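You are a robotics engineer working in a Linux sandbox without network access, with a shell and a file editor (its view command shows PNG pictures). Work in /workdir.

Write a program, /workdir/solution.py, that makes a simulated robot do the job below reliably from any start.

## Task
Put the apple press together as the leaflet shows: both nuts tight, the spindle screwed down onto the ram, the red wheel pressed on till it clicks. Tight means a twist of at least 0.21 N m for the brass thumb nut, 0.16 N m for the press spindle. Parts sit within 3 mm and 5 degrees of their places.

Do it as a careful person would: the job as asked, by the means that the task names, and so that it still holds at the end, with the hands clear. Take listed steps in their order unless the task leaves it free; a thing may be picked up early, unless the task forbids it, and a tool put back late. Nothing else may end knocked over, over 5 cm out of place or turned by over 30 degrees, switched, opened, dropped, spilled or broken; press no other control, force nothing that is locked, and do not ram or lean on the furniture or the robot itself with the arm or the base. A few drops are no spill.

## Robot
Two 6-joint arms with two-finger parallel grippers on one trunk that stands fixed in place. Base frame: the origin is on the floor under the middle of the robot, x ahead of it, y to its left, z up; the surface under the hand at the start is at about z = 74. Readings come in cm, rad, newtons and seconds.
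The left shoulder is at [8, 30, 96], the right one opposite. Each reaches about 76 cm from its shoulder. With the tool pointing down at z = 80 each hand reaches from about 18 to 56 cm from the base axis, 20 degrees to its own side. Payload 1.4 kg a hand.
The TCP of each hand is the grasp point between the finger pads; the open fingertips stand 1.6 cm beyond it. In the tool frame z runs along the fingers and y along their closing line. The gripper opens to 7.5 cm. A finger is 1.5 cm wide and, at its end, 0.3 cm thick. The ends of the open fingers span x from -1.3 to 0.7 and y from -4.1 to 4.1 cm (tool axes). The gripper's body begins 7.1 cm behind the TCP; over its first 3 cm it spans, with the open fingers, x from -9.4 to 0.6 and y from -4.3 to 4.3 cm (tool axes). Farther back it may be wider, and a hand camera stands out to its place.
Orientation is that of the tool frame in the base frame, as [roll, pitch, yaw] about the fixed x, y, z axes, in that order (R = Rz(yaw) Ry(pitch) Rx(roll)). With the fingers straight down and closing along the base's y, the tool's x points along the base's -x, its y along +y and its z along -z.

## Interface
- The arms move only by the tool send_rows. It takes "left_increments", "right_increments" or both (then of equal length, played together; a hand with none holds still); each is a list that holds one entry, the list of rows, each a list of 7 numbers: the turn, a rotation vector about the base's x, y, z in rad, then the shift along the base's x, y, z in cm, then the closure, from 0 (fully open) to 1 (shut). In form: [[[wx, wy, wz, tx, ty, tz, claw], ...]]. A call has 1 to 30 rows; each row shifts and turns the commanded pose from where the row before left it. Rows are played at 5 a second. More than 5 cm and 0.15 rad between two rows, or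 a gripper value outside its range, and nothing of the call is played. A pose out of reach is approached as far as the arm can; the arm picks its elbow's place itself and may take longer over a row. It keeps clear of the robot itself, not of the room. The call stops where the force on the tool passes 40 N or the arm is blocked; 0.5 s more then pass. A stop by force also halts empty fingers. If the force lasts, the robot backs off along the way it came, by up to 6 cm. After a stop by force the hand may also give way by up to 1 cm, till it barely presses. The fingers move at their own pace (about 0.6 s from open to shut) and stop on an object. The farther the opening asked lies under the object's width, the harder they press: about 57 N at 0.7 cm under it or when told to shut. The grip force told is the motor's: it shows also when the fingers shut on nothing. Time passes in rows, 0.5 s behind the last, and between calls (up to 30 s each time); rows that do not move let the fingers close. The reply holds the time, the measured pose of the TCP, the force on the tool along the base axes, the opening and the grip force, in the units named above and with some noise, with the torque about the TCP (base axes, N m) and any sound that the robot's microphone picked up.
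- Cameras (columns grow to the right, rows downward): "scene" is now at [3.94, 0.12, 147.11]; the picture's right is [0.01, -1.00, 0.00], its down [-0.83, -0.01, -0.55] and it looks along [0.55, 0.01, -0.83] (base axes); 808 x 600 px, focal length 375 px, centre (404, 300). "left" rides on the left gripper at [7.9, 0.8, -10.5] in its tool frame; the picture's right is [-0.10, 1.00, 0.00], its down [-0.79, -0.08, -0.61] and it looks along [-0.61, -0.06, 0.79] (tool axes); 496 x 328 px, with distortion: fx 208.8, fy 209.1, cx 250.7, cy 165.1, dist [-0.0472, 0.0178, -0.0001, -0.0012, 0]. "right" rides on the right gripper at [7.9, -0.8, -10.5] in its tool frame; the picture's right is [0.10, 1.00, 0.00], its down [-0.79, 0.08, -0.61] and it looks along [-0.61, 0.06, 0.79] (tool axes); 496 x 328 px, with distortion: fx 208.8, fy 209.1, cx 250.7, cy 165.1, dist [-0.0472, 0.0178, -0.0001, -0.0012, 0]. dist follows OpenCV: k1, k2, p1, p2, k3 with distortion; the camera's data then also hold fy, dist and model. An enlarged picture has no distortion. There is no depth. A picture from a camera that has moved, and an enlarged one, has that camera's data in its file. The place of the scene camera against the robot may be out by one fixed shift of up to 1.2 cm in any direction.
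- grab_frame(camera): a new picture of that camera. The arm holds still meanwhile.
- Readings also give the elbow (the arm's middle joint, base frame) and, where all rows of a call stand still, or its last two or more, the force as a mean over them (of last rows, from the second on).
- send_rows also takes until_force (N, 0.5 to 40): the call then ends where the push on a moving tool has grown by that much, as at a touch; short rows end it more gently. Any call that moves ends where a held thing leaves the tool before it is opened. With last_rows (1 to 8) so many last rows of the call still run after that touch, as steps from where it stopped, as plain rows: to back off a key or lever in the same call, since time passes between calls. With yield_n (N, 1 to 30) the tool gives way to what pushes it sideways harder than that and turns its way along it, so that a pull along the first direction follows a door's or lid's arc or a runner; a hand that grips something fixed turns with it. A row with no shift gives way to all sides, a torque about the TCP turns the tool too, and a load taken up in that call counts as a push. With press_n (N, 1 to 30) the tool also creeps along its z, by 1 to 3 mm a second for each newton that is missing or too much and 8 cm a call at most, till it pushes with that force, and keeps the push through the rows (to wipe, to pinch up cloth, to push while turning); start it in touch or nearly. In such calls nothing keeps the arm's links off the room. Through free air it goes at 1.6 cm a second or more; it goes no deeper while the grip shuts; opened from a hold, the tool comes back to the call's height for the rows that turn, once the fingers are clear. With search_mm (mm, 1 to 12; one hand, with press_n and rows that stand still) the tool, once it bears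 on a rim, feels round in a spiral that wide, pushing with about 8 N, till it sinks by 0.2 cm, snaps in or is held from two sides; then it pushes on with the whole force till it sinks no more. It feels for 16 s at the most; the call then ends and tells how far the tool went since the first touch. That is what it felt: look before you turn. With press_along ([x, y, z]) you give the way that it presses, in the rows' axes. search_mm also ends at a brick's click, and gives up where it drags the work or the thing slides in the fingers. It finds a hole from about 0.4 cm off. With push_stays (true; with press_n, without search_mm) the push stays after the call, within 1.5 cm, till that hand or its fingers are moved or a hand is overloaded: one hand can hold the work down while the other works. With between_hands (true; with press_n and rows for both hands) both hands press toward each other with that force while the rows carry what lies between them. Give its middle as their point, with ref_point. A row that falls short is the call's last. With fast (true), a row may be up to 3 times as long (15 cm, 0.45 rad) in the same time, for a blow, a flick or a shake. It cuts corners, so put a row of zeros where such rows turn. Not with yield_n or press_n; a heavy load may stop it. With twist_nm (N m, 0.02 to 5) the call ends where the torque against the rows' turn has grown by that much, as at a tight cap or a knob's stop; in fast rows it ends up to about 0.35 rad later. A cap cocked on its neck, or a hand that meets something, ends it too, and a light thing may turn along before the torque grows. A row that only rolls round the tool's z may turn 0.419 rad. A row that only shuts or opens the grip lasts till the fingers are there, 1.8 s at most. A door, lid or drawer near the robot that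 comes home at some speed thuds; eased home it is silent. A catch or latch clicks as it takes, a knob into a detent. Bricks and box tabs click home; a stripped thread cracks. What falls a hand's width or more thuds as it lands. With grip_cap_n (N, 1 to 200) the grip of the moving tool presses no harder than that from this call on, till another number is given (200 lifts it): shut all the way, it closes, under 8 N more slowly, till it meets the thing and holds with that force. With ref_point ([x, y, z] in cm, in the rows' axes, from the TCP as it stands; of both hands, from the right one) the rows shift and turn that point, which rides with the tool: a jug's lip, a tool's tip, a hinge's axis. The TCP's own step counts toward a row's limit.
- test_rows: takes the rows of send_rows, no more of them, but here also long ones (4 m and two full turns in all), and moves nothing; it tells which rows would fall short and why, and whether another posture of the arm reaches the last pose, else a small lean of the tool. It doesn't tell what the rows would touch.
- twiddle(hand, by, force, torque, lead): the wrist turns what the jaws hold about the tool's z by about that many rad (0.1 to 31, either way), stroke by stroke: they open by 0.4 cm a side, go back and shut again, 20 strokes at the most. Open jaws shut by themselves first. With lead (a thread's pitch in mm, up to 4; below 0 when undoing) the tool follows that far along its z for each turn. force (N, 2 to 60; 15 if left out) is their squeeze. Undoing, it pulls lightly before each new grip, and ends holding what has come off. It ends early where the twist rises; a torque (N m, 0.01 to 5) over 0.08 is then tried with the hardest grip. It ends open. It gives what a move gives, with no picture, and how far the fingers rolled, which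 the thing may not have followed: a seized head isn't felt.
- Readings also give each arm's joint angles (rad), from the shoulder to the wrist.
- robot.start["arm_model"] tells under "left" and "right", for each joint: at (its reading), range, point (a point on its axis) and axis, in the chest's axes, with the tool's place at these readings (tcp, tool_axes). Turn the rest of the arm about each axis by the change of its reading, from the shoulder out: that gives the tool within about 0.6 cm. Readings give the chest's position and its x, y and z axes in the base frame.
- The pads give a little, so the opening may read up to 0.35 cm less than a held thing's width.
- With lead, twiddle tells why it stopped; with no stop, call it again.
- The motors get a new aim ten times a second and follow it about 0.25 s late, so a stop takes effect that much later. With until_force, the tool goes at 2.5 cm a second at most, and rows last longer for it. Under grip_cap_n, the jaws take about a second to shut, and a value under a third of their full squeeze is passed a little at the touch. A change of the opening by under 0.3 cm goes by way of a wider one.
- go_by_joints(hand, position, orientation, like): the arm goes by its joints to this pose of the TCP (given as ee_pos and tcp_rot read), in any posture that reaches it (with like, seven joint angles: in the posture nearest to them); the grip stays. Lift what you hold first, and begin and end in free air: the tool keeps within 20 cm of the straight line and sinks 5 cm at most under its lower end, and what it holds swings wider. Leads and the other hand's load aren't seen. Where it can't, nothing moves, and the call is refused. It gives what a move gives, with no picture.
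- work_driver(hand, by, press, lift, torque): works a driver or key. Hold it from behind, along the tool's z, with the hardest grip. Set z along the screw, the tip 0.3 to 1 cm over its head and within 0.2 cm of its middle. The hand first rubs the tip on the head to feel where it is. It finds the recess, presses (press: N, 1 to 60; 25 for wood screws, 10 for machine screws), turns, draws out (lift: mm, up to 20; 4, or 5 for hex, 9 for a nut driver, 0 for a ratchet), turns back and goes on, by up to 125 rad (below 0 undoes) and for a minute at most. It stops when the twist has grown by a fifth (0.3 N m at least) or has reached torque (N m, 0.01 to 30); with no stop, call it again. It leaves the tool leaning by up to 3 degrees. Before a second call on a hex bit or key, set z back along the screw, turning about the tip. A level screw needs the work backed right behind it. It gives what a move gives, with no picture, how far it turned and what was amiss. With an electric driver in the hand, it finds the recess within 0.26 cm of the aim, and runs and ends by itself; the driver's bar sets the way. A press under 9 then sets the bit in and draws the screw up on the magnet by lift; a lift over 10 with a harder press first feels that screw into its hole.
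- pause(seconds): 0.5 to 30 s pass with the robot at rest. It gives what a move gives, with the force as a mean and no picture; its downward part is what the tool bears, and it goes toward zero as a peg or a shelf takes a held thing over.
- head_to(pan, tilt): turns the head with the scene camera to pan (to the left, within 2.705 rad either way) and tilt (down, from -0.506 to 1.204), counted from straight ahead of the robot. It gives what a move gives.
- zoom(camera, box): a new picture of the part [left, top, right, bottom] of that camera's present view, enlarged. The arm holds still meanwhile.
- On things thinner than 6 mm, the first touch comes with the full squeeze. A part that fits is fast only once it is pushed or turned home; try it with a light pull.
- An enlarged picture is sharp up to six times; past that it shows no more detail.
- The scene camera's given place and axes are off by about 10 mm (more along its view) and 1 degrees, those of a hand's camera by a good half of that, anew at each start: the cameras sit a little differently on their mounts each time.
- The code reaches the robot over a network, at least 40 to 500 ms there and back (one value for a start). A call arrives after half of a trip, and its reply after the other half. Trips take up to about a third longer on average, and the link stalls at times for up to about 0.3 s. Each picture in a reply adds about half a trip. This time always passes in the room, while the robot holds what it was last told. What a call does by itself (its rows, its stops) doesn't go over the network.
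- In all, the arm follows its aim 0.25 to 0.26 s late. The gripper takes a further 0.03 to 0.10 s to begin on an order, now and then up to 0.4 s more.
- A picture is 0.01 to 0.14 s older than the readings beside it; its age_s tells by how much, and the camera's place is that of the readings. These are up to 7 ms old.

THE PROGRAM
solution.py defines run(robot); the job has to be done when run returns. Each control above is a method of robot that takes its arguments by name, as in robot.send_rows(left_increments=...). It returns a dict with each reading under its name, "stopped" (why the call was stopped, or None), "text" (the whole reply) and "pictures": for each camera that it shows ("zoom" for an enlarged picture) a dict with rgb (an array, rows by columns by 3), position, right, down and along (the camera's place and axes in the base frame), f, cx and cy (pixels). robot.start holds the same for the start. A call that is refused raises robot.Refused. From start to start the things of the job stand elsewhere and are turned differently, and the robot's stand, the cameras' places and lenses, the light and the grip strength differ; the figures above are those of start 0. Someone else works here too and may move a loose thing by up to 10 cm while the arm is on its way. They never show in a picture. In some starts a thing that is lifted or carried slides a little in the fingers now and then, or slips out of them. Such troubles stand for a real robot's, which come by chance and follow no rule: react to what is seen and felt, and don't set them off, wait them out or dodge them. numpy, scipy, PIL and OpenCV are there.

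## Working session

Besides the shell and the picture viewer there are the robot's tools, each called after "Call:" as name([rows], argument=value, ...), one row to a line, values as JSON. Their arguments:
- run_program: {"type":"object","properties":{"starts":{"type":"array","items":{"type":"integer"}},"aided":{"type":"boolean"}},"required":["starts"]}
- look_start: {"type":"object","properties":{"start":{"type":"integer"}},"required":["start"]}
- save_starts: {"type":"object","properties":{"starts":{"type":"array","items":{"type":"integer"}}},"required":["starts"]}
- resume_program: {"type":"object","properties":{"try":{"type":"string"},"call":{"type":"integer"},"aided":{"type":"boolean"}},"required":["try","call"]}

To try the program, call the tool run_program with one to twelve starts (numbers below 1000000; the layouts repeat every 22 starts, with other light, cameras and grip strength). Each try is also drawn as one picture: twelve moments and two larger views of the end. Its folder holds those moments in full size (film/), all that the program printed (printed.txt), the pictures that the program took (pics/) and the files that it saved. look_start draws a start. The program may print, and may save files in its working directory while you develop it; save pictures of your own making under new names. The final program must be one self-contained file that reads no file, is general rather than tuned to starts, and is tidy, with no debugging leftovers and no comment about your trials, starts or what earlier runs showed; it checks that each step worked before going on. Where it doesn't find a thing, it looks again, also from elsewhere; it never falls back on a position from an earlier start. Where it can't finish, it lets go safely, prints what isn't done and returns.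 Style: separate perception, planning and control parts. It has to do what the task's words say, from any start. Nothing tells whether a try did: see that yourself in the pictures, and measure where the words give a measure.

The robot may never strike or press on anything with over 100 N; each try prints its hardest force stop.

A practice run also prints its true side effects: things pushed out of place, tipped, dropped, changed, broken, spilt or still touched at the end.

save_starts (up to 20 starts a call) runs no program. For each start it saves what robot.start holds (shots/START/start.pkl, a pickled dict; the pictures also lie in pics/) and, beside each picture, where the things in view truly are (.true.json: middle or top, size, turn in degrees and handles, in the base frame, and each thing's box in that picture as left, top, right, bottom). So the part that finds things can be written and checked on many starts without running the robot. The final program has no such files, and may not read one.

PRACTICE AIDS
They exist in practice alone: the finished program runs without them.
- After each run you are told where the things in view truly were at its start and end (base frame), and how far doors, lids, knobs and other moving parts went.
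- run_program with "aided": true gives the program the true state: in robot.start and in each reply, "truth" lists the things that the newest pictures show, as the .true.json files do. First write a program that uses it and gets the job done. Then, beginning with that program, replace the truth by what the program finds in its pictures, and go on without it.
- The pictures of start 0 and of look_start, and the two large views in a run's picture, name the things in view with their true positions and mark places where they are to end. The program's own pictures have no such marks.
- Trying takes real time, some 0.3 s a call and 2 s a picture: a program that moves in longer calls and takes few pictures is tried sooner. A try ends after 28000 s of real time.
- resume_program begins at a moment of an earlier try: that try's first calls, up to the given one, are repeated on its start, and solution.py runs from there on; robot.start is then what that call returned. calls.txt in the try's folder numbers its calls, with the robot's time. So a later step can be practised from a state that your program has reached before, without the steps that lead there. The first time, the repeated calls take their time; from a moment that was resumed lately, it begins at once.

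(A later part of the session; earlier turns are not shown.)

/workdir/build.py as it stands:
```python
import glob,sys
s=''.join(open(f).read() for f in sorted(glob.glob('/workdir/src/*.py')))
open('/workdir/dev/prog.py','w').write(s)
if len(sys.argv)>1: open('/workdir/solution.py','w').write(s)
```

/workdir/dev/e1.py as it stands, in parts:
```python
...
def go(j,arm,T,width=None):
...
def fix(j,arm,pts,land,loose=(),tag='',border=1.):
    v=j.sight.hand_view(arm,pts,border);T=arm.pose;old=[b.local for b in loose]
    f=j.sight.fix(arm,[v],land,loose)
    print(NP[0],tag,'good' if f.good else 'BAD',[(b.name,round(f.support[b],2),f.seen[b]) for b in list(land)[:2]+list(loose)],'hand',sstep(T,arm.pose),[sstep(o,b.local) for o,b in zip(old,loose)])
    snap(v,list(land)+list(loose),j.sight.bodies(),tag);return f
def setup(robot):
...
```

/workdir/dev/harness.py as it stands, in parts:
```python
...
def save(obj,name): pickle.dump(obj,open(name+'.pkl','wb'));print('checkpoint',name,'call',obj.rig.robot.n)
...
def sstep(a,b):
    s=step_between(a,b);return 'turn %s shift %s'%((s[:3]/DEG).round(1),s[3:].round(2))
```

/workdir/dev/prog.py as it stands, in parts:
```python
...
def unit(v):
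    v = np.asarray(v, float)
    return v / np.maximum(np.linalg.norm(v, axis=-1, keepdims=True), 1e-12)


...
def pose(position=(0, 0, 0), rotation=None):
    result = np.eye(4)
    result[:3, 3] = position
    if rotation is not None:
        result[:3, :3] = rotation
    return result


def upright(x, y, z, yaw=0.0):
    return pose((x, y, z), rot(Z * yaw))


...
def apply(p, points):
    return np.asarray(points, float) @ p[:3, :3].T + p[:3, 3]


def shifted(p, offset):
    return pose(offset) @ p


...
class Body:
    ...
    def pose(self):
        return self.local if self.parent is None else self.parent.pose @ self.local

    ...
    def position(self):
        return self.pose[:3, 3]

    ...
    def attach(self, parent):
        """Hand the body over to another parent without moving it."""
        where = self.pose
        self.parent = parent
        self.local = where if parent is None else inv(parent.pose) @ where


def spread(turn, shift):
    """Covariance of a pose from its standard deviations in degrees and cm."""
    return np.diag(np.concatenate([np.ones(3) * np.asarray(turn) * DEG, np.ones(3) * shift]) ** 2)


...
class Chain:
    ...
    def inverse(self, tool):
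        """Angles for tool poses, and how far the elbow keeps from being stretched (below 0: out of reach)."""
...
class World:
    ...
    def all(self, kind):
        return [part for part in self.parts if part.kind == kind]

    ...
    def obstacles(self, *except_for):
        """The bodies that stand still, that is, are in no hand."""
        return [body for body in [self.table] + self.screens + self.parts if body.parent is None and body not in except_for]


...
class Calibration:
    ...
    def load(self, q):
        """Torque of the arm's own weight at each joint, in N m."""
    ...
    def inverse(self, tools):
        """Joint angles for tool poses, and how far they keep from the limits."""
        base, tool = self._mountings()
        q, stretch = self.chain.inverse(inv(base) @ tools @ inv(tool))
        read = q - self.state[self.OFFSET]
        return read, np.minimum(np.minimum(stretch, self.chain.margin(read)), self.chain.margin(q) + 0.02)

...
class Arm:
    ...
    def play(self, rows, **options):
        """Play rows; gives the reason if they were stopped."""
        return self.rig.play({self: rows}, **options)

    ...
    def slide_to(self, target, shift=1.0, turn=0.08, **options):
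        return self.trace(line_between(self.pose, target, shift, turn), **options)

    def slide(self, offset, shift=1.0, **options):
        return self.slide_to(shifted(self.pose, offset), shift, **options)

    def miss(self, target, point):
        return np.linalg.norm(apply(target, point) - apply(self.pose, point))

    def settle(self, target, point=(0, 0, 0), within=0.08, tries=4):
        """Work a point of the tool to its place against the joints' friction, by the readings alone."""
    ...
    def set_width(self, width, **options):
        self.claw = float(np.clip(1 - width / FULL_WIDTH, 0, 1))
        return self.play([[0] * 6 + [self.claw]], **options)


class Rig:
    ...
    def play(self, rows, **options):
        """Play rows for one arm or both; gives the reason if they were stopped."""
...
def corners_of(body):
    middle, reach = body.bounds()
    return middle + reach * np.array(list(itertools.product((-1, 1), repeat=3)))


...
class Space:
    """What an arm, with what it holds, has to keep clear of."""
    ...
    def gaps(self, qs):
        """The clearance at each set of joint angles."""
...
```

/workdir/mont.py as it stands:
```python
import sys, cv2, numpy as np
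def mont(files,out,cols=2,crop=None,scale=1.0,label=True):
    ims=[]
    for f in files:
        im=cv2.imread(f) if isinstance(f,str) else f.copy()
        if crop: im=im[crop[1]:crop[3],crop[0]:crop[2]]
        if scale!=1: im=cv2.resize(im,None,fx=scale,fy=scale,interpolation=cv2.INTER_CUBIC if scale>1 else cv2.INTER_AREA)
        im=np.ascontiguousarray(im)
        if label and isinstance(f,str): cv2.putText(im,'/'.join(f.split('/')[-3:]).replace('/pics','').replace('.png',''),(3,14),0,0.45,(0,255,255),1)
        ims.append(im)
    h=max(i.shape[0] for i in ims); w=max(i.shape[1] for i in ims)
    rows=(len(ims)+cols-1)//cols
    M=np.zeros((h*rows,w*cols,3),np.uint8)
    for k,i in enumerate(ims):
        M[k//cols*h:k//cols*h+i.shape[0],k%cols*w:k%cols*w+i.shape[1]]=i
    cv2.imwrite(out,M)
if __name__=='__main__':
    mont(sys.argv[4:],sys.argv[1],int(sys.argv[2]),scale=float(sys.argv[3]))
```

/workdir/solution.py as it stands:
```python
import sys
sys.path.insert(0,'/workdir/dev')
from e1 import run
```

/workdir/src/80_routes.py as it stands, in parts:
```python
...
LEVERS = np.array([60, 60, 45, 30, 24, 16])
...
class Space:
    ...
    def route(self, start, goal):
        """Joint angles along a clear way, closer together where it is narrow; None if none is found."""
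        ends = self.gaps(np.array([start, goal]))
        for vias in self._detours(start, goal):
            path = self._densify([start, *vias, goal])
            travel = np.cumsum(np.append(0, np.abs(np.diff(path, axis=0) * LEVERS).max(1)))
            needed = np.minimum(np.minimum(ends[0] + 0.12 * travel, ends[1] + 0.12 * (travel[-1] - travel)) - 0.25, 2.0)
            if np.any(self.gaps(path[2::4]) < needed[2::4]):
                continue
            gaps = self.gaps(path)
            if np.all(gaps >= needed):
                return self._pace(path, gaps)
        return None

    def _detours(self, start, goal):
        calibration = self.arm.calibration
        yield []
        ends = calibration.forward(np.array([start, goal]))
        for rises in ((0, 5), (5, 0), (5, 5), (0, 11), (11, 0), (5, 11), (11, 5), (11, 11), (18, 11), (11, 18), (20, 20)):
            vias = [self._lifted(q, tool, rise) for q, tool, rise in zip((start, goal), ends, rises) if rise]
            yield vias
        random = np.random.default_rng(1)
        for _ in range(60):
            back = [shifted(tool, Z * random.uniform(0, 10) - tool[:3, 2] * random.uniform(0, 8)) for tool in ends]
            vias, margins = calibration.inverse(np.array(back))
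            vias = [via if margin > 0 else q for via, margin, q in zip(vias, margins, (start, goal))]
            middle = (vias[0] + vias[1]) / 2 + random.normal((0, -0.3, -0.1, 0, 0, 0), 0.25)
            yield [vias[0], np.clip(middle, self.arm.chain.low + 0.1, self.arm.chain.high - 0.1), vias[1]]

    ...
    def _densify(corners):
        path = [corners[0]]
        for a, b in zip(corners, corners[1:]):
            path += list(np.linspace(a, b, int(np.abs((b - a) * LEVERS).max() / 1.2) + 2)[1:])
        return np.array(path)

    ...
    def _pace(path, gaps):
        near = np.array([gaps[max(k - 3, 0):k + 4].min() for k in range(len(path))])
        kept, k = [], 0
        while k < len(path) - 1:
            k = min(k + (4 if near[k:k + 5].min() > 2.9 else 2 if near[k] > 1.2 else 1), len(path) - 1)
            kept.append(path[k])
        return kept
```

Call:
run_program(starts=[0])

```text
start 0: the program ran to its end; ended at 64 s after 32 calls; force stops 0; side effects: none; picture: runs/008_start0/film.png
truly, at the start (base frame, cm): oak stave middle [34.3, 33.3, 79.6], turned -90.0 degrees; oak stave middle [34.3, 29.1, 79.6], turned -90.0 degrees; oak stave middle [34.3, 24.9, 79.6], turned -90.0 degrees; oak stave middle [34.3, 20.7, 79.6], turned -90.0 degrees; oak stave middle [39.5, 33.3, 79.6], turned -90.0 degrees; oak stave middle [39.5, 29.1, 79.6], turned -90.0 degrees; oak stave middle [39.5, 24.9, 79.6], turned -90.0 degrees; oak stave middle [39.5, 20.7, 79.6], turned -90.0 degrees; oak stave middle [44.7, 33.3, 79.6], turned -90.0 degrees; oak stave middle [44.7, 29.1, 79.6], turned -90.0 degrees; oak stave middle [44.7, 24.9, 79.6], turned -90.0 degrees; oak stave middle [44.7, 20.7, 79.6], turned -90.0 degrees; black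 hoop middle [58.7, 24.9, 74.8], turned 89.0 degrees; flanged hoop middle [63.2, -29.2, 74.8], turned 173.0 degrees; pressing ram middle [40.4, -19.7, 78.9], turned 99.0 degrees; cross beam middle [30.8, -25.8, 75.6], turned -90.0 degrees
truly, at the end (base frame, cm): oak stave middle [34.3, 33.3, 79.6], turned -90.0 degrees; oak stave middle [34.3, 29.1, 79.6], turned -90.0 degrees; oak stave middle [34.3, 24.9, 79.6], turned -90.0 degrees; oak stave middle [34.3, 20.7, 79.6], turned -90.0 degrees; oak stave middle [39.5, 33.3, 79.6], turned -90.0 degrees; oak stave middle [39.5, 29.1, 79.6], turned -90.0 degrees; oak stave middle [39.5, 24.9, 79.6], turned -90.0 degrees; oak stave middle [39.5, 20.7, 79.6], turned -90.0 degrees; oak stave middle [44.7, 33.3, 79.6], turned -90.0 degrees; oak stave middle [44.7, 29.1, 79.6], turned -90.0 degrees; oak stave middle [44.7, 24.9, 79.6], turned -90.0 degrees; oak stave middle [44.7, 20.7, 79.6], turned -90.0 degrees; black hoop middle [58.7, 24.9, 74.8], turned 89.0 degrees; flanged hoop middle [63.2, -29.2, 74.8], turned 173.0 degrees; pressing ram middle [40.4, -19.7, 78.9], turned 99.0 degrees; cross beam middle [30.8, -25.8, 75.6], turned -90.0 degrees
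mount True turn [-0.   0.2 -0.4] shift [-0.07 -0.06  0.68]
mount True turn [-0.   0.4 -0.5] shift [-0.08 -0.08  0.64]
0 cal good [('press', 0.97, 470)] hand turn [ 2.6  2.5 -0.8] shift [ 0.32  0.53 -1.4 ] []
1 cal good [('press', 0.93, 519)] hand turn [-0.2  0.3  0.4] shift [-0.16 -0.11  0.48] []
2 cal good [('press', 0.93, 212)] hand turn [ 0.5 -0.3 -0.2] shift [-0.05 -0.11 -0.05] []
3 cal good [('press', 0.96, 206)] hand turn [-0.1  0.2  0. ] shift [ 0.01  0.02 -0.11] []
[ 0.24  0.2   1.    3.18 -0.13  1.14] [ 1.5  -0.32 -0.05]
mount True turn [-0.1  0.2 -0.1] shift [-1.   -0.54  1.16]
mount True turn [-0.5  0.5 -0.5] shift [-1.04 -0.65  1.14]
4 cal good [('press', 0.96, 374)] hand turn [-3.1  1.3  2.3] shift [ 0.35 -0.56 -0.98] []
5 cal good [('press', 0.9, 445)] hand turn [-0.   0.2 -0.4] shift [-0.13  0.01  0.4 ] []
6 cal good [('press', 0.9, 194)] hand turn [-0.3 -0.1  0.2] shift [-0.12  0.17 -0.01] []
7 cal good [('press', 0.94, 175)] hand turn [-0.1  0.1 -0.3] shift [ 0.13 -0.06 -0.12] []
[ 0.01  0.07 -0.1   3.05  0.24 -2.7 ] [ 1.16  0.   -0.21]
checkpoint setup call 32
```

```bash
cd /workdir && cat > dev/e2.py <<'E'
from e1 import *
PINCH=np.array([0,0,.7])
def pinch(point,closing,approach):
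    y,z=unit(closing),unit(approach);R=np.column_stack([np.cross(y,z),y,z]);return pose(np.asarray(point)-R@PINCH,R)
def stave_grasps():
    for ax,w in ((X,1.),(Y,2.4)):
        for sg in(1,-1):
            for th in range(-60,61,10):
                for d in (.7,1.2,2,3,5):
                    yield dict(T=pinch((0,0,10-d),sg*ax,rot(ax*th*DEG)@-Z),w=w,th=th,d=d,sg=sg)
def pocket(pr,k): return pr.pose@upright(0,0,0,k*30*DEG)@pose((POCKET_RADIUS,0,POCKET_FLOOR))
def options(j,arm,st,k):
    W=j.world;pr=W.one('press');G=list(stave_grasps());out=[]
    for flip in (0,np.pi):
        goal=pocket(pr,k)@upright(0,0,0,flip)
        for w in (1.,2.4):
            g=[x for x in G if x['w']==w];T=np.array([x['T'] for x in g])
            q1,m1=arm.calibration.inverse(st.pose@T);q2,m2=arm.calibration.inverse(goal@T);m3=arm.calibration.inverse(shifted(goal,Z*5)@T)[1]
            ok=np.flatnonzero(np.minimum(np.minimum(m1,m2),m3)>.06)
            if not len(ok): continue
            sp=Space(arm,W.obstacles(st),w+.9);c1=sp.gaps(q1[ok]);c2=Space(arm,W.obstacles(st),w+.5).gaps(q2[ok])
            for i,a,b in zip(ok,c1,c2):
                if min(a,b)>.15: out.append(dict(g[i],flip=flip,c1=round(a,2),c2=round(b,2),m=round(min(m1[i],m2[i],m3[i]),2),goal=goal))
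    return out
def state(arm,tag=''): print('  ',tag,'tcp',arm.pose[:3,3],'lag',sstep(arm.reading,arm.command),'F',arm.force,'w %.2f g %.1f'%(arm.width,arm.squeeze),('foot',inv(arm.ref)[:3,:3]@(arm.held.position-arm.ref[:3,3])) if arm.held and hasattr(arm,'ref') else '')
def pick(j,arm,st,g,land):
    opening=g['w']+1.0
    T=st.pose@g['T'];go(j,arm,shifted(T,Z*3.5),opening)
    st.cov=spread((1.5,1.5,2),(.15,.15,.03))
    fix(j,arm,corners_of(st),land,[st],'pre',3)
    T=st.pose@g['T'];arm.slide_to(shifted(T,Z*(g['d']+1.2)));fix(j,arm,corners_of(st),land,[st],'near',2)
    T=st.pose@g['T'];arm.settle(shifted(T,Z*(g['d']+1.2)),PINCH,.1);arm.slide_to(T,.8);print('miss',arm.miss(T,PINCH));arm.settle(T,PINCH,.08);print('miss',arm.miss(T,PINCH))
    fix(j,arm,corners_of(st),land,[st],'at',2);print('true miss',sstep(arm.pose,st.pose@g['T']))
    arm.set_width(0);state(arm,'shut');st.attach(arm.hand);arm.held=st
    print(arm.slide(Z*4,.8));state(arm,'lifted');st.cov=spread(2.5,.25)
    fix(j,arm,corners_of(st),[],[st],'held');print('in hand vs plan',sstep(inv(g['T']),st.local))
def hover(j,arm,st,goal,h,tag='hover'):
    pr=j.world.one('press');arm.ref=goal
    st.cov=spread(.7,.05)
    f=fix(j,arm,np.vstack([corners_of(st),apply(goal,[(0,0,2.2)])]),[pr],[st],tag,2.5);state(arm,tag)
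def run(robot):
    j=load('/workdir/runs/008_start0/setup.pkl',robot);W=j.world;arm=j.rig.left;pr=W.one('press');S=W.all('stave')
    for n,k in ((8,1),(4,2),(0,3)):
        st=S[n];o=options(j,arm,st,k);o.sort(key=lambda g:-(min(g['c1'],g['c2'],.6)+min(g['m'],.3)*2+(g['w']==1)*.3+.05*g['d']));g=o[0];print({k:v for k,v in g.items() if k not in('T','goal')},len(o))
        pick(j,arm,st,g,[W.one('rack')]+[s for s in S if s is not st and s.position[1]>15])
        goal=g['goal'];go(j,arm,shifted(goal,Z*4)@inv(st.local));hover(j,arm,st,goal,4)
        for i in range(3):
            T=shifted(goal,Z*2.6)@inv(st.local);foot=st.local[:3,3]
            if i==0: arm.slide_to(T)
            print(arm.settle(T,foot,.05),arm.miss(T,foot));hover(j,arm,st,goal,2.6)
        save(j,'hover%d'%k)
        s=arm.play([[0]*6+[1]]*3,press_n=8,press_along=[0,0,-1],search_mm=4);print(s,j.rig.text);state(arm,'searched')
        st.cov=spread(3,.3);hover(j,arm,st,goal,0,'after');print(sstep(goal,st.pose))
        arm.set_width(g['w']+.8);st.attach(None);arm.held=None;state(arm,'open');arm.slide(Z*4);state(arm,'up')
        st.cov=spread(2,.5);fix(j,arm,corners_of(st),[pr],[st],'left',2);print(sstep(goal,st.pose))
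if __name__=='__main__':
    j=pickle.load(open('/workdir/runs/008_start0/setup.pkl','rb'));S=j.world.all('stave')
    for k in range(12):
        t=time.time();o=options(j,j.rig.left,S[8],k);print(k,len(o),'%.2f s'%(time.time()-t),sorted({(g['w'],g['th']) for g in o}))
E
cd dev && python3 e2.py; cd ..; sed -i 's/from e1/from e2/' solution.py
```

```text
0 6 0.06 s [(2.4, -60), (2.4, -50), (2.4, -40)]
1 3 0.05 s [(2.4, -60), (2.4, -50)]
2 4 0.04 s [(1.0, -20), (1.0, 20)]
3 20 0.06 s [(1.0, -40), (1.0, -30), (1.0, -20), (1.0, 20), (1.0, 30), (2.4, -20)]
4 61 0.09 s [(1.0, -40), (1.0, -30), (1.0, -20), (1.0, -10), (1.0, 0), (1.0, 10), (1.0, 20), (1.0, 30), (1.0, 40), (1.0, 50), (2.4, -50), (2.4, -40), (2.4, -30), (2.4, -20), (2.4, -10)]
5 21 0.07 s [(1.0, -20), (1.0, -10), (1.0, 10), (1.0, 20), (2.4, -60), (2.4, -50), (2.4, -40), (2.4, -30), (2.4, -20), (2.4, -10)]
6 37 0.05 s [(1.0, -40), (1.0, -30), (1.0, -20), (1.0, -10), (1.0, 10), (1.0, 20), (1.0, 30), (2.4, -60), (2.4, -50), (2.4, -40), (2.4, -30), (2.4, -20)]
7 31 0.05 s [(1.0, -40), (1.0, -30), (1.0, -20), (1.0, 20), (1.0, 30), (2.4, -60), (2.4, -50), (2.4, -40), (2.4, -30), (2.4, 10)]
8 11 0.03 s [(1.0, -40), (1.0, -30), (1.0, 30)]
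9 3 0.04 s [(1.0, -40), (1.0, 30)]
10 6 0.03 s [(2.4, -60), (2.4, -50), (2.4, -40)]
11 6 0.02 s [(2.4, -60), (2.4, -50), (2.4, -40)]
```

Call:
resume_program(try="008_start0", call=32)

```text
start 0: the program crashed; ended at 83 s after 14 calls; force stops 0; side effects: press stave12 is still touched; picture: runs/009_start0/film.png
truly, at the start (base frame, cm): oak stave middle [34.3, 33.3, 79.6], turned -90.0 degrees; oak stave middle [34.3, 29.1, 79.6], turned -90.0 degrees; oak stave middle [34.3, 24.9, 79.6], turned -90.0 degrees; oak stave middle [34.3, 20.7, 79.6], turned -90.0 degrees; oak stave middle [39.5, 33.3, 79.6], turned -90.0 degrees; oak stave middle [39.5, 29.1, 79.6], turned -90.0 degrees; oak stave middle [39.5, 24.9, 79.6], turned -90.0 degrees; oak stave middle [39.5, 20.7, 79.6], turned -90.0 degrees; oak stave middle [44.7, 33.3, 79.6], turned -90.0 degrees; oak stave middle [44.7, 29.1, 79.6], turned -90.0 degrees; oak stave middle [44.7, 24.9, 79.6], turned -90.0 degrees; oak stave middle [44.7, 20.7, 79.6], turned -90.0 degrees; black hoop middle [58.7, 24.9, 74.8], turned 89.0 degrees; flanged hoop middle [63.2, -29.2, 74.8], turned 173.0 degrees; pressing ram middle [40.4, -19.7, 78.9], turned 99.0 degrees; cross beam middle [30.8, -25.8, 75.6], turned -90.0 degrees
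truly, at the end (base frame, cm): oak stave middle [34.3, 33.3, 79.6], turned -90.0 degrees; oak stave middle [34.3, 29.1, 79.6], turned -90.0 degrees; oak stave middle [34.3, 24.9, 79.6], turned -90.0 degrees; oak stave middle [34.3, 20.7, 79.6], turned -90.0 degrees; oak stave middle [39.5, 33.3, 79.6], turned -90.0 degrees; oak stave middle [39.5, 29.1, 79.6], turned -90.0 degrees; oak stave middle [39.5, 24.9, 79.6], turned -90.0 degrees; oak stave middle [39.5, 20.7, 79.6], turned -90.0 degrees; oak stave middle [44.7, 33.3, 79.6], turned -90.0 degrees; oak stave middle [44.7, 29.1, 79.6], turned -90.0 degrees; oak stave middle [44.7, 24.9, 79.6], turned -90.0 degrees; oak stave middle [44.6, 20.7, 83.7], turned -90.0 degrees; black hoop middle [58.7, 24.9, 74.8], turned 89.0 degrees; flanged hoop middle [63.2, -29.2, 74.8], turned 173.0 degrees; pressing ram middle [40.4, -19.7, 78.9], turned 99.0 degrees; cross beam middle [30.8, -25.8, 75.6], turned -90.0 degrees
{'w': 2.4, 'th': -60, 'd': 0.7, 'sg': 1, 'flip': 0, 'c1': np.float64(0.26), 'c2': np.float64(3.0), 'm': np.float64(0.29)} 3
0 pre good [('rack', 0.0, 0), ('stave', 0.87, 34), ('stave', 0.96, 23)] hand turn [-0.1  0.  -0.3] shift [0.11 0.05 0.07] ['turn [ 0.  -1.2  0.2] shift [ 0.04 -0.01 -0.  ]']
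1 near BAD [('rack', 0.0, 0), ('stave', 1.0, 23), ('stave', 0.0, 0)] hand turn [0. 0. 0.] shift [0. 0. 0.] ['turn [0. 0. 0.] shift [0. 0. 0.]']
miss 0.3105815063607053
miss 0.0659412041912679
2 at BAD [('rack', 0.0, 0), ('stave', 0.97, 29), ('stave', 0.0, 0)] hand turn [0. 0. 0.] shift [0. 0. 0.] ['turn [0. 0. 0.] shift [0. 0. 0.]']
true miss turn [-0.1 -0.1 -0.1] shift [-0.04 -0.03 -0.04]
   shut tcp [44.01 20.7  84.28] lag turn [-0.3  0.4  0.2] shift [ 0.14 -0.03 -0.23] F [-3.9  0.   1.2] w 2.30 g 56.8 
None
   lifted tcp [43.86 20.73 88.3 ] lag turn [-0.5 -1.   0. ] shift [ 0.47 -0.03  0.71] F [ 2.8 -1.6 -4.7] w 2.30 g 56.9 
3 held good [('stave', 0.97, 38)] hand turn [0. 0. 0.] shift [0. 0. 0.] ['turn [-0.4  1.4  0.6] shift [-0.08  0.12  0.1 ]']
in hand vs plan turn [-0.3  1.2  0.6] shift [-0.02  0.1   0.07]
Traceback (most recent call last):
  File "/workdir/dev/e2.py", line 46, in run
    goal=g['goal'];go(j,arm,shifted(goal,Z*4)@inv(st.local));hover(j,arm,st,goal,4)
                   ~~^^^^^^^^^^^^^^^^^^^^^^^^^^^^^^^^^^^^^^^
  File "/workdir/dev/e1.py", line 8, in go
    t=time.time();path=sp.route(arm.q,q);assert path is not None
                                                ^^^^^^^^^^^^^^^^
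AssertionError
```

```bash
cd /workdir && cat > ov.py <<'E'
import sys,glob,cv2
from mont import mont
d=sorted(glob.glob('/workdir/runs/%03d_*'%int(sys.argv[1])))[0] if sys.argv[1]!='last' else sorted(glob.glob('/workdir/runs/*'))[-1]
fs=sorted(glob.glob(d+'/ov_*.jpg'))
if len(sys.argv)>2:
    ids=[]
    for a in sys.argv[2:]:
        if ':' in a: lo,hi=a.split(':');ids+=list(range(len(fs)))[int(lo or 0):int(hi) if hi else None]
        else: ids.append(int(a))
    fs=[fs[i] for i in ids]
ims=[cv2.imread(f) for f in fs];ims=[cv2.resize(i,(437,324),interpolation=cv2.INTER_AREA) if i.shape[0]>400 and len(ims)>4 else i for i in ims]
mont(ims,'/workdir/v/a.png',3 if len(ims)>4 else 2)
E
python3 ov.py 9
```

```text
(no output)
```

View /workdir/v/a.png

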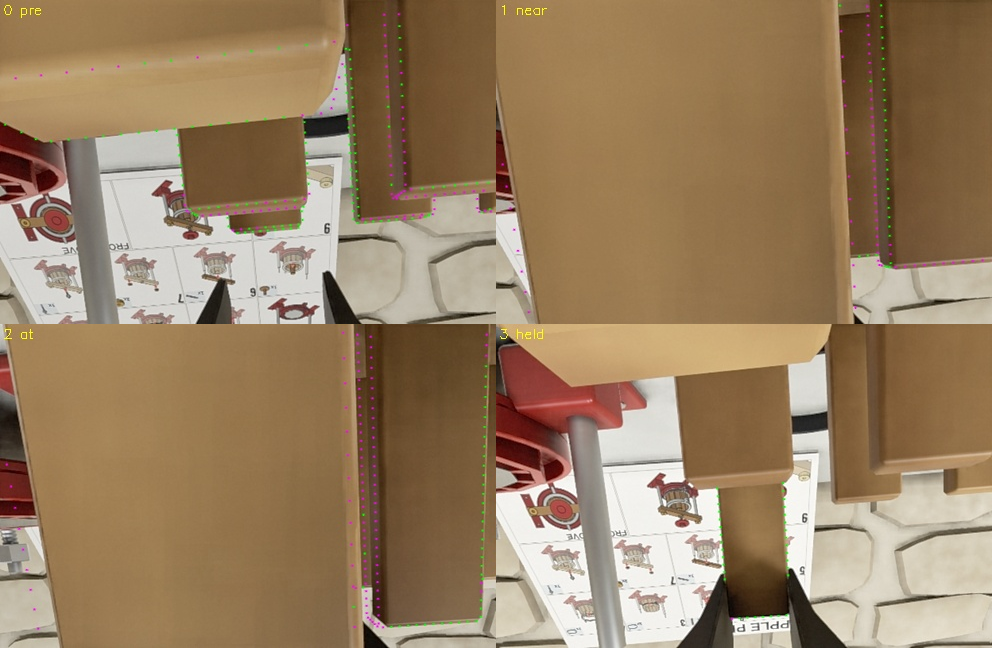

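```bash
cd /workdir && python3 - <<'E'
s=open('src/80_routes.py').read()
a=s.index('        ends = self.gaps(np.array([start, goal]))');b=s.index('    def _detours')
s=s[:a]+'''        ends = self.gaps(np.array([start, goal]))
        best, best_want = None, np.inf
        for number, vias in enumerate(self._detours(start, goal)):
            path = self._densify([start, *vias, goal])
            travel = np.cumsum(np.append(0, np.abs(np.diff(path, axis=0) * LEVERS).max(1)))
            away = np.array([travel, travel[-1] - travel])
            needed = np.minimum((ends[:, None] + 0.05 * np.maximum(away - 12, 0)).min(0) - 0.2, 0.7)
            liked = np.minimum((ends[:, None] + 0.15 * away).min(0) - 0.25, 2.2)
            if np.any(self.gaps(path[2::4]) < needed[2::4]):
                continue
            gaps = self.gaps(path)
            want = np.max(liked - gaps)
            if np.all(gaps >= needed) and want < best_want:
                best, best_want = self._pace(path, gaps), want
            if best_want <= 0.05 * number:
                break
        return best

'''+s[b:]
open('src/80_routes.py','w').write(s)
E
python3 build.py; sed -i 's/((8,1),(4,2),(0,3))/((0,1),(1,2),(2,3))/' dev/e2.py
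```

```text
(no output)
```

Call:
resume_program(try="008_start0", call=32)

```text
start 0: the program ran to its end; ended at 265 s after 118 calls; force stops 1, the hardest at 40 N; side effects: none; picture: runs/010_start0/film.png
truly, at the start (base frame, cm): oak stave middle [34.3, 33.3, 79.6], turned -90.0 degrees; oak stave middle [34.3, 29.1, 79.6], turned -90.0 degrees; oak stave middle [34.3, 24.9, 79.6], turned -90.0 degrees; oak stave middle [34.3, 20.7, 79.6], turned -90.0 degrees; oak stave middle [39.5, 33.3, 79.6], turned -90.0 degrees; oak stave middle [39.5, 29.1, 79.6], turned -90.0 degrees; oak stave middle [39.5, 24.9, 79.6], turned -90.0 degrees; oak stave middle [39.5, 20.7, 79.6], turned -90.0 degrees; oak stave middle [44.7, 33.3, 79.6], turned -90.0 degrees; oak stave middle [44.7, 29.1, 79.6], turned -90.0 degrees; oak stave middle [44.7, 24.9, 79.6], turned -90.0 degrees; oak stave middle [44.7, 20.7, 79.6], turned -90.0 degrees; black hoop middle [58.7, 24.9, 74.8], turned 89.0 degrees; flanged hoop middle [63.2, -29.2, 74.8], turned 173.0 degrees; pressing ram middle [40.4, -19.7, 78.9], turned 99.0 degrees; cross beam middle [30.8, -25.8, 75.6], turned -90.0 degrees
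truly, at the end (base frame, cm): oak stave middle [34.3, 33.3, 79.6], turned -90.0 degrees; oak stave middle [52.0, 5.6, 83.0], turned 0.0 degrees; oak stave middle [34.4, 24.8, 79.6], turned -90.0 degrees; oak stave middle [56.9, 2.8, 83.0], turned -60.0 degrees; oak stave middle [39.5, 33.3, 79.6], turned -90.0 degrees; oak stave middle [39.5, 29.1, 79.6], turned -90.0 degrees; oak stave middle [39.5, 24.9, 79.6], turned -90.0 degrees; oak stave middle [39.0, 20.7, 79.6], turned -90.0 degrees; oak stave middle [44.7, 29.1, 79.6], turned -90.0 degrees; oak stave middle [44.7, 24.9, 79.6], turned -90.0 degrees; oak stave middle [44.7, 20.7, 79.6], turned -90.0 degrees; black hoop middle [58.7, 24.9, 74.8], turned 89.0 degrees; flanged hoop middle [63.2, -29.2, 74.8], turned 173.0 degrees; pressing ram middle [40.4, -19.7, 78.9], turned 99.0 degrees; cross beam middle [30.8, -25.8, 75.6], turned -90.0 degrees; brass thumb nut middle [49.2, -19.0, 74.8], turned 92.0 degrees
14, 0.38, 2.03]))
True 0.02815356416490691
27 hover good [('press', 0.91, 452), ('stave', 0.81, 63)] hand turn [-0.1 -0.1 -0. ] shift [0.03 0.01 0.01] ['turn [-0. -0.  0.] shift [-0. -0.  0.]']
   hover tcp [51.46  5.54 90.09] lag turn [-0.2 -1.2  0.1] shift [-0.12 -0.27  0.84] F [ 2.2 -1.2 -0.7] w 0.90 g 57.2 ('foot', array([-0.04, -0.05,  2.62]))
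checkpoint hover3 call 145
stopped in row 3 (left hand): it sank and bears again, or is held from two sides; the commanded pose is now the measured one time_s: 261.0
left_ee_pos: [51.5, 4.66, 88.42]
left_tcp_rot: [-3.079, 0.571, -3.101]
left_ft_force: [2.2, -0.7, 2.7]
left_mean force: [-0.47, 0.23, 6.08]
left_wrist_torque: [0.11, 0.1, 0.03]
left_width: 0.9
left_gripper_force: 57.0
left_joint angles: [0.548, 0.686, 0.0, 1.335, 0.599, 1.82, 0.503]
left_elbow: [21.98, 20.19, 116.39]
right_ee_pos: [15.1, -63.48, 113.31]
right_tcp_rot: [-3.136, 0.656, 1.843]
right_ft_force: [0.2, -0.8, 1.1]
right_mean force: [-0.09, -0.21, 0.2]
right_wrist_torque: [0.02, 0.0, 0.04]
right_width: 3.04
right_gripper_force: 0.1
right_joint angles: [-1.304, -0.012, 0.0, 1.297, 1.199, 1.573, -0.003]
right_elbow: [6.49, -31.59, 122.41]
left joints allow a turn about the tool's z of: [2.618, -1.571]
the left tool went since the first touch: [0.44, -0.16, -2.0]
chest position: [-0.02, -0.01, 96.0]
chest axes: [[1.0, 0.0, 0.0], [0.0, 1.0, 0.0], [0.0, 0.0, 1.0]]
head pan, tilt: [0.014, 0.986]
stops so far: 1, the hardest at 40 N
stopped in row 3 (left hand): it sank and bears again, or is held from two sides; the commanded pose is now the measured one
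   searched tcp [51.74  5.54 87.54] lag turn [0. 0. 0.] shift [0. 0. 0.] F [ 2.2 -0.7  2.7] w 0.90 g 57.0 ('foot', array([ 0.04, -0.31,  0.07]))
28 after good [('press', 0.91, 497), ('stave', 0.83, 50)] hand turn [ 0.1  0.  -0.1] shift [-0.04 -0.05 -0.03] ['turn [0. 0. 0.] shift [ 0.  0. -0.]']
   after tcp [51.7   5.49 87.51] lag turn [0. 0. 0.] shift [0. 0. 0.] F [ 2.2 -0.7  2.7] w 0.90 g 57.0 ('foot', array([ 0.01, -0.26,  0.03]))
turn [0.4 0.  0. ] shift [0.26 0.01 0.03]
   open tcp [51.69  5.47 87.5 ] lag turn [-0.  -0.   0.1] shift [0.01 0.02 0.01] F [ 2.1 -1.2  1.4] w 1.79 g 0.1 
   up tcp [51.62  5.46 90.95] lag turn [-0.5 -1.2  0. ] shift [0.22 0.09 1.59] F [-1.7  0.  -2.8] w 1.79 g 0.1 
29 left good [('press', 0.92, 499), ('stave', 0.88, 74)] hand turn [-0.  -0.   0.1] shift [ 0.02  0.03 -0.03] ['turn [0.1 0.4 0.2] shift [-0.04  0.03 -0.11]']
turn [0.5 0.4 0. ] shift [ 0.21  0.02 -0.09]
```

```bash
cd /workdir && grep -v -E '^(left|right)[_ ]|^chest|^head pan' runs/010_start0/printed.txt | cut -c1-230 | sed -E "s/\('stave', [0-9.]+, [0-9]+\), //g" | head -90; python3 ov.py 10 0:18
```

```text
{'w': 2.4, 'th': -50, 'd': 1.2, 'sg': 1, 'flip': 0, 'c1': np.float64(0.51), 'c2': np.float64(3.0), 'm': np.float64(0.17)} 6
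0 pre good [('rack', 1.0, 34), ('stave', 0.99, 90)] hand turn [-0.2 -0.2 -0. ] shift [0.21 0.07 0.11] ['turn [ 0.1 -0.1  0.4] shift [ 0.15  0.   -0.02]']
1 near good [('rack', 1.0, 64), ('stave', 0.95, 76)] hand turn [0.2 0.1 0.1] shift [-0.03  0.01 -0.05] ['turn [0.1 0.2 0.3] shift [ 0.01 -0.   -0.  ]']
miss 0.3491319285845053
miss 0.0789881562476908
2 at good [('rack', 0.99, 78), ('stave', 0.98, 61)] hand turn [0.1 0.  0.1] shift [-0.11 -0.04  0.01] ['turn [ 0.1 -0.   0.3] shift [-0.01 -0.01  0.03]']
true miss turn [ 0.1 -0.5  0.1] shift [0.25 0.01 0.05]
   shut tcp [33.66 20.66 83.76] lag turn [0.3 1.1 0.2] shift [-0.37  0.27 -0.59] F [-0.6 -0.2  3. ] w 2.30 g 57.1 
None
   lifted tcp [33.67 20.66 87.93] lag turn [-0.3 -0.6 -0.2] shift [ 0.28 -0.07  0.47] F [ 0.2 -0.3 -3.8] w 2.30 g 57.1 
3 held good [('stave', 0.98, 84)] hand turn [0. 0. 0.] shift [0. 0. 0.] ['turn [0.  0.5 0.2] shift [ 0.01  0.04 -0.02]']
in hand vs plan turn [-0.  -0.1  0.1] shift [-0.31  0.    0.19]
4 hover good [('press', 0.98, 251), ('stave', 0.9, 61)] hand turn [-0.  -0.1 -0. ] shift [0.04 0.03 0.  ] ['turn [ 0.1  0.1 -0.1] shift [ 0.01 -0.02 -0.01]']
   hover tcp [55.93  2.09 91.29] lag turn [0.7 0.3 0.2] shift [ 0.13  0.07 -0.89] F [-1.5  2.5  1.3] w 2.30 g 56.6 ('foot', array([-0.32, -0.13,  4.35]))
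False 0.17708693391532707
5 hover good [('press', 0.97, 311), ('stave', 0.91, 62)] hand turn [ 0.   0.2 -0.1] shift [-0.04 -0.09 -0.14] ['turn [ 0.   0.1 -0. ] shift [ 0.   -0.01 -0.  ]']
   hover tcp [56.08  2.14 89.32] lag turn [-0.6 -0.6 -0.1] shift [0.22 0.11 0.7 ] F [ 11.2 -11.9   0.8] w 2.30 g 56.8 ('foot', array([-0.18, -0.08,  2.37]))
True 0.06111848620419936
6 hover good [('press', 0.98, 310), ('stave', 0.91, 63)] hand turn [-0. -0. -0.] shift [-0.01  0.02 -0.03] ['turn [ 0.1  0.1 -0.1] shift [ 0. -0.  0.]']
   hover tcp [56.15  2.26 89.53] lag turn [-0.6 -0.7 -0.1] shift [0.16 0.35 0.79] F [ 10.9 -11.9   1.7] w 2.30 g 56.3 ('foot', array([-0.02, -0.04,  2.59]))
True 0.045548102501271025
7 hover good [('press', 0.97, 310), ('stave', 0.91, 63)] hand turn [ 0.  0. -0.] shift [ 0.01 -0.02  0.01] ['turn [ 0.   0.1 -0. ] shift [ 0. -0.  0.]']
   hover tcp [56.16  2.3  89.52] lag turn [-0.5 -0.7 -0.1] shift [0.16 0.28 0.81] F [ 10.9 -11.9   1.7] w 2.30 g 56.3 ('foot', array([-0.01, -0.02,  2.58]))
checkpoint hover1 call 63
None time_s: 124.4
the left tool went since the first touch: [-0.01, 0.03, -0.06]
   searched tcp [56.14  2.29 86.47] lag turn [-1.9  3.9 -0.4] shift [0.22 0.34 3.81] F [-8.7  7.2  7.8] w 2.30 g 56.9 ('foot', array([ 0.73, -0.19, -0.37]))
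8 after BAD [('press', 0.4, 143), ('stave', 0.78, 35)] hand turn [0. 0. 0.] shift [0. 0. 0.] ['turn [0. 0. 0.] shift [0. 0. 0.]']
   after tcp [56.14  2.29 86.47] lag turn [-1.9  3.9 -0.4] shift [0.22 0.34 3.81] F [-8.7  7.2  7.8] w 2.30 g 56.9 ('foot', array([ 0.73, -0.19, -0.37]))
turn [ 1.2 -4.4 -0. ] shift [ 0.73  0.21 -0.37]
   open tcp [55.55  1.85 83.64] lag turn [-0.5  0.8 -0.1] shift [0.77 0.86 6.68] F [-0.8 -0.6  3.3] w 3.20 g 0.0 
   up tcp [55.56  1.39 81.44] lag turn [-0.9  1.7 -0.5] shift [0.2  0.63 7.21] F [ 3.4 -2.5  0.5] w 3.20 g 0.0 
9 left BAD [('press', 0.76, 440), ('stave', 0.03, 1)] hand turn [0. 0. 0.] shift [0. 0. 0.] ['turn [0. 0. 0.] shift [0. 0. 0.]']
turn [-0.3 -1.4 -0. ] shift [-0.35 -0.47 -3.28]
{'w': 1.0, 'th': -20, 'd': 3, 'sg': 1, 'flip': 0, 'c1': np.float64(0.59), 'c2': np.float64(0.23), 'm': np.float64(0.07)} 2
STOP stopped in row 16 (left hand): the held thing left the tool; the commanded pose is now the measured one
10 pre BAD [('rack', 1.0, 6), ('stave', 0.0, 0)] hand turn [0. 0. 0.] shift [0. 0. 0.] ['turn [0. 0. 0.] shift [0. 0. 0.]']
11 near good [('rack', 0.64, 21), ('stave', 0.79, 41)] hand turn [-0.2 -0.  -0.3] shift [ 0.06 -0.09  0.19] ['turn [-2.  -2.3 -0.1] shift [-0.17  0.13 -0.01]']
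miss 2.559931774974402
miss 2.397666035260501
12 at BAD [('rack', 1.0, 16), ('stave', 0.07, 2)] hand turn [0. 0. 0.] shift [0. 0. 0.] ['turn [0. 0. 0.] shift [0. 0. 0.]']
true miss turn [5.5 2.6 1.3] shift [-0.96  2.08 -0.42]
   shut tcp [34.09 23.47 82.55] lag turn [6.4 2.3 1.5] shift [-0.45  2.55 -0.84] F [-2.4 -6.2  8.7] w 0.00 g 38.4 
None
   lifted tcp [34.1  23.55 85.98] lag turn [ 0.5 -0.4  0.1] shift [0.37 0.11 1.17] F [-2.6 -1.4 -2.8] w 0.00 g 38.5 ('foot', array([-8.45, 30.68,  0.22]))
13 held BAD [('stave', 0.41, 24)] hand turn [0. 0. 0.] shift [0. 0. 0.] ['turn [0. 0. 0.] shift [0. 0. 0.]']
in hand vs plan turn [ 0.5  5.6 -1.2] shift [ 2.67 -0.44 -0.96]
14 hover BAD [('press', 0.97, 481), ('stave', 0.16, 15)] hand turn [0. 0. 0.] shift [0. 0. 0.] ['turn [0. 0. 0.] shift [0. 0. 0.]']
   hover tcp [56.96  4.07 89.59] lag turn [-0.3  1.1  0.8] shift [ 0.09  0.19 -0.42] F [-9.3  4.4 -0.1] w 0.00 g 38.1 ('foot', array([ 0.32, -0.49,  3.86]))
False 0.9694747305918565
15 hover BAD [('press', 0.97, 538), ('stave', 0.13, 10)] hand turn [0. 0. 0.] shift [0. 0. 0.] ['turn [0. 0. 0.] shift [0. 0. 0.]']
   hover tcp [56.5   4.38 87.4 ] lag turn [-2.  -0.7  0. ] shift [ 0.17 -0.32  2.05] F [11.8 -6.  -0.4] w 0.00 g 38.5 ('foot', array([0.3 , 0.3 , 1.73]))
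False 0.7296476045221358
16 hover BAD [('press', 0.96, 518), ('stave', 0.13, 10)] hand turn [0. 0. 0.] shift [0. 0. 0.] ['turn [0. 0. 0.] shift [0. 0. 0.]']
   hover tcp [56.47  4.3  87.65] lag turn [-0.7  0.9  0.2] shift [ 0.07 -0.12  0.16] F [-12.4   6.4  -1.7] w 0.00 g 38.2 ('foot', array([0.16, 0.24, 1.97]))
False 0.7446995655771508
17 hover BAD [('press', 0.97, 535), ('stave', 0.12, 9)] hand turn [0. 0. 0.] shift [0. 0. 0.] ['turn [0. 0. 0.] shift [0. 0. 0.]']
   hover tcp [56.49  4.29 87.59] lag turn [-0.6  1.3 -0. ] shift [-0.24 -0.52 -0.15] F [-8.1  4.1 -0.3] w 0.00 g 38.2 ('foot', array([0.17, 0.22, 1.91]))
checkpoint hover2 call 104
None time_s: 201.2
the left tool went since the first touch: [0.14, -0.14, -0.05]
   searched tcp [57.56  4.48 81.9 ] lag turn [ 1.4  7.  -1.8] shift [-1.33 -0.63  5.39] F [3.1 1.6 5.3] w 0.00 g 38.1 ('foot', array([ 0.99, -1.45, -3.93]))
18 after BAD [('press', 0.91, 411), ('stave', 0.0, 0)] hand turn [0. 0. 0.] shift [0. 0. 0.] ['turn [0. 0. 0.] shift [0. 0. 0.]']
   after tcp [57.56  4.48 81.9 ] lag turn [ 1.4  7.  -1.8] shift [-1.33 -0.63  5.39] F [3.1 1.6 5.3] w 0.00 g 38.1 ('foot', array([ 0.99, -1.45, -3.93]))
turn [-1.5 -5.6  1.7] shift [ 1.75  0.14 -3.93]
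   open tcp [58.02  5.35 82.03] lag turn [ 0.1  7.7 -3. ] shift [-1.8  -1.52  5.27] F [1.6 4.1 5.6] w 1.76 g 0.1 
   up tcp [59.17  5.44 82.02] lag turn [ 1.4  6.2 -2. ] shift [-1.01 -0.26  4.95] F [4.8 0.3 6.9] w 1.76 g 0.2 
19 left BAD [('press', 0.9, 342), ('stave', 0.03, 2)] hand turn [0. 0. 0.] shift [0. 0. 0.] ['turn [0. 0. 0.] shift [0. 0. 0.]']
turn [-0.2 -6.4  2.8] shift [ 2.3   1.17 -3.8 ]
{'w': 1.0, 'th': -30, 'd': 0.7, 'sg': 1, 'flip': 0, 'c1': np.float64(0.74), 'c2': np.float64(0.58), 'm': np.float64(0.34)} 28
20 pre BAD [('rack', 0.56, 28), ('stave', 0.0, 0)] hand turn [0. 0. 0.] shift [0. 0. 0.] ['turn [0. 0. 0.] shift [0. 0. 0.]']
21 near BAD [('rack', 0.4, 16), ('stave', 0.0, 0)] hand turn [0. 0. 0.] shift [0. 0. 0.] ['turn [0. 0. 0.] shift [0. 0. 0.]']
miss 0.44656684074372777
miss 0.46110381534323147
22 at good [('rack', 0.31, 11), ('stave', 0.7, 21)] hand turn [-0.  -0.1 -0.2] shift [ 0.05  0.09 -0.01] ['turn [ 0.1  0.1 -0.3] shift [ 0.01 -0.01 -0.  ]']
true miss turn [ 0.1 -0.8 -0.2] shift [ 0.29 -0.15  0.24]
   shut tcp [34.16 29.61 84.21] lag turn [-0.9  0.1  0.6] shift [ 0.17 -0.15  0.21] F [-1.8 -0.9  0.4] w 0.90 g 56.5 
None
   lifted tcp [34.07 29.61 88.13] lag turn [-0.4 -1.   0.3] shift [0.35 0.06 0.73] F [-3.4 -2.3 -2.7] w 0.90 g 56.6 ('foot', array([10.78, 30.05,  0.71]))
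23 held good [('stave', 0.79, 45)] hand turn [0. 0. 0.] shift [0. 0. 0.] ['turn [ 0.   0.3 -0.8] shift [ 0.   -0.22  0.08]']
in hand vs plan turn [-0.4  0.3 -0.4] shift [-0.31  0.03 -0.08]
24 hover good [('press', 0.93, 444), ('stave', 0.79, 65)] hand turn [-0. -0.  0.] shift [ 0.04 -0.02  0.01] ['turn [-0.  -0.  -0.1] shift [-0.01  0.01  0.  ]']
   hover tcp [51.66  5.36 91.73] lag turn [0.9 0.1 0.3] shift [ 0.09 -0.23 -0.59] F [ 0.2 -0.3  2. ] w 0.90 g 56.9 ('foot', array([-0.32, -0.32,  4.26]))
False 0.1780791178045395
25 hover good [('press', 0.91, 464), ('stave', 0.81, 62)] hand turn [0.1 0.  0.1] shift [0.   0.02 0.01] ['turn [-0.1 -0.1  0.1] shift [-0.    0.01 -0.  ]']
   hover tcp [51.31  5.52 90.07] lag turn [ 0.4 -0.7 -0.2] shift [-0.33 -0.13  0.6 ] F [ 6.2 -3.4  1.4] w 0.90 g 57.7 ('foot', array([0.02, 0.17, 2.6 ]))
False 0.5285033883201753
26 hover good [('press', 0.9, 477), ('stave', 0.79, 58)] hand turn [ 0.1 -0.1 -0. ] shift [-0.01 -0.05 -0.  ] ['turn [-0.1 -0.1  0.1] shift [-0.  0.  0.]']
   hover tcp [51.21  5.67 89.51] lag turn [-0.2 -1.7 -0. ] shift [ 0.06 -0.41  1.03] F [10.8 -5.7  1.3] w 0.90 g 56.5 ('foot', array([0.14, 0.38, 2.03]))
True 0.02815356416490691
```

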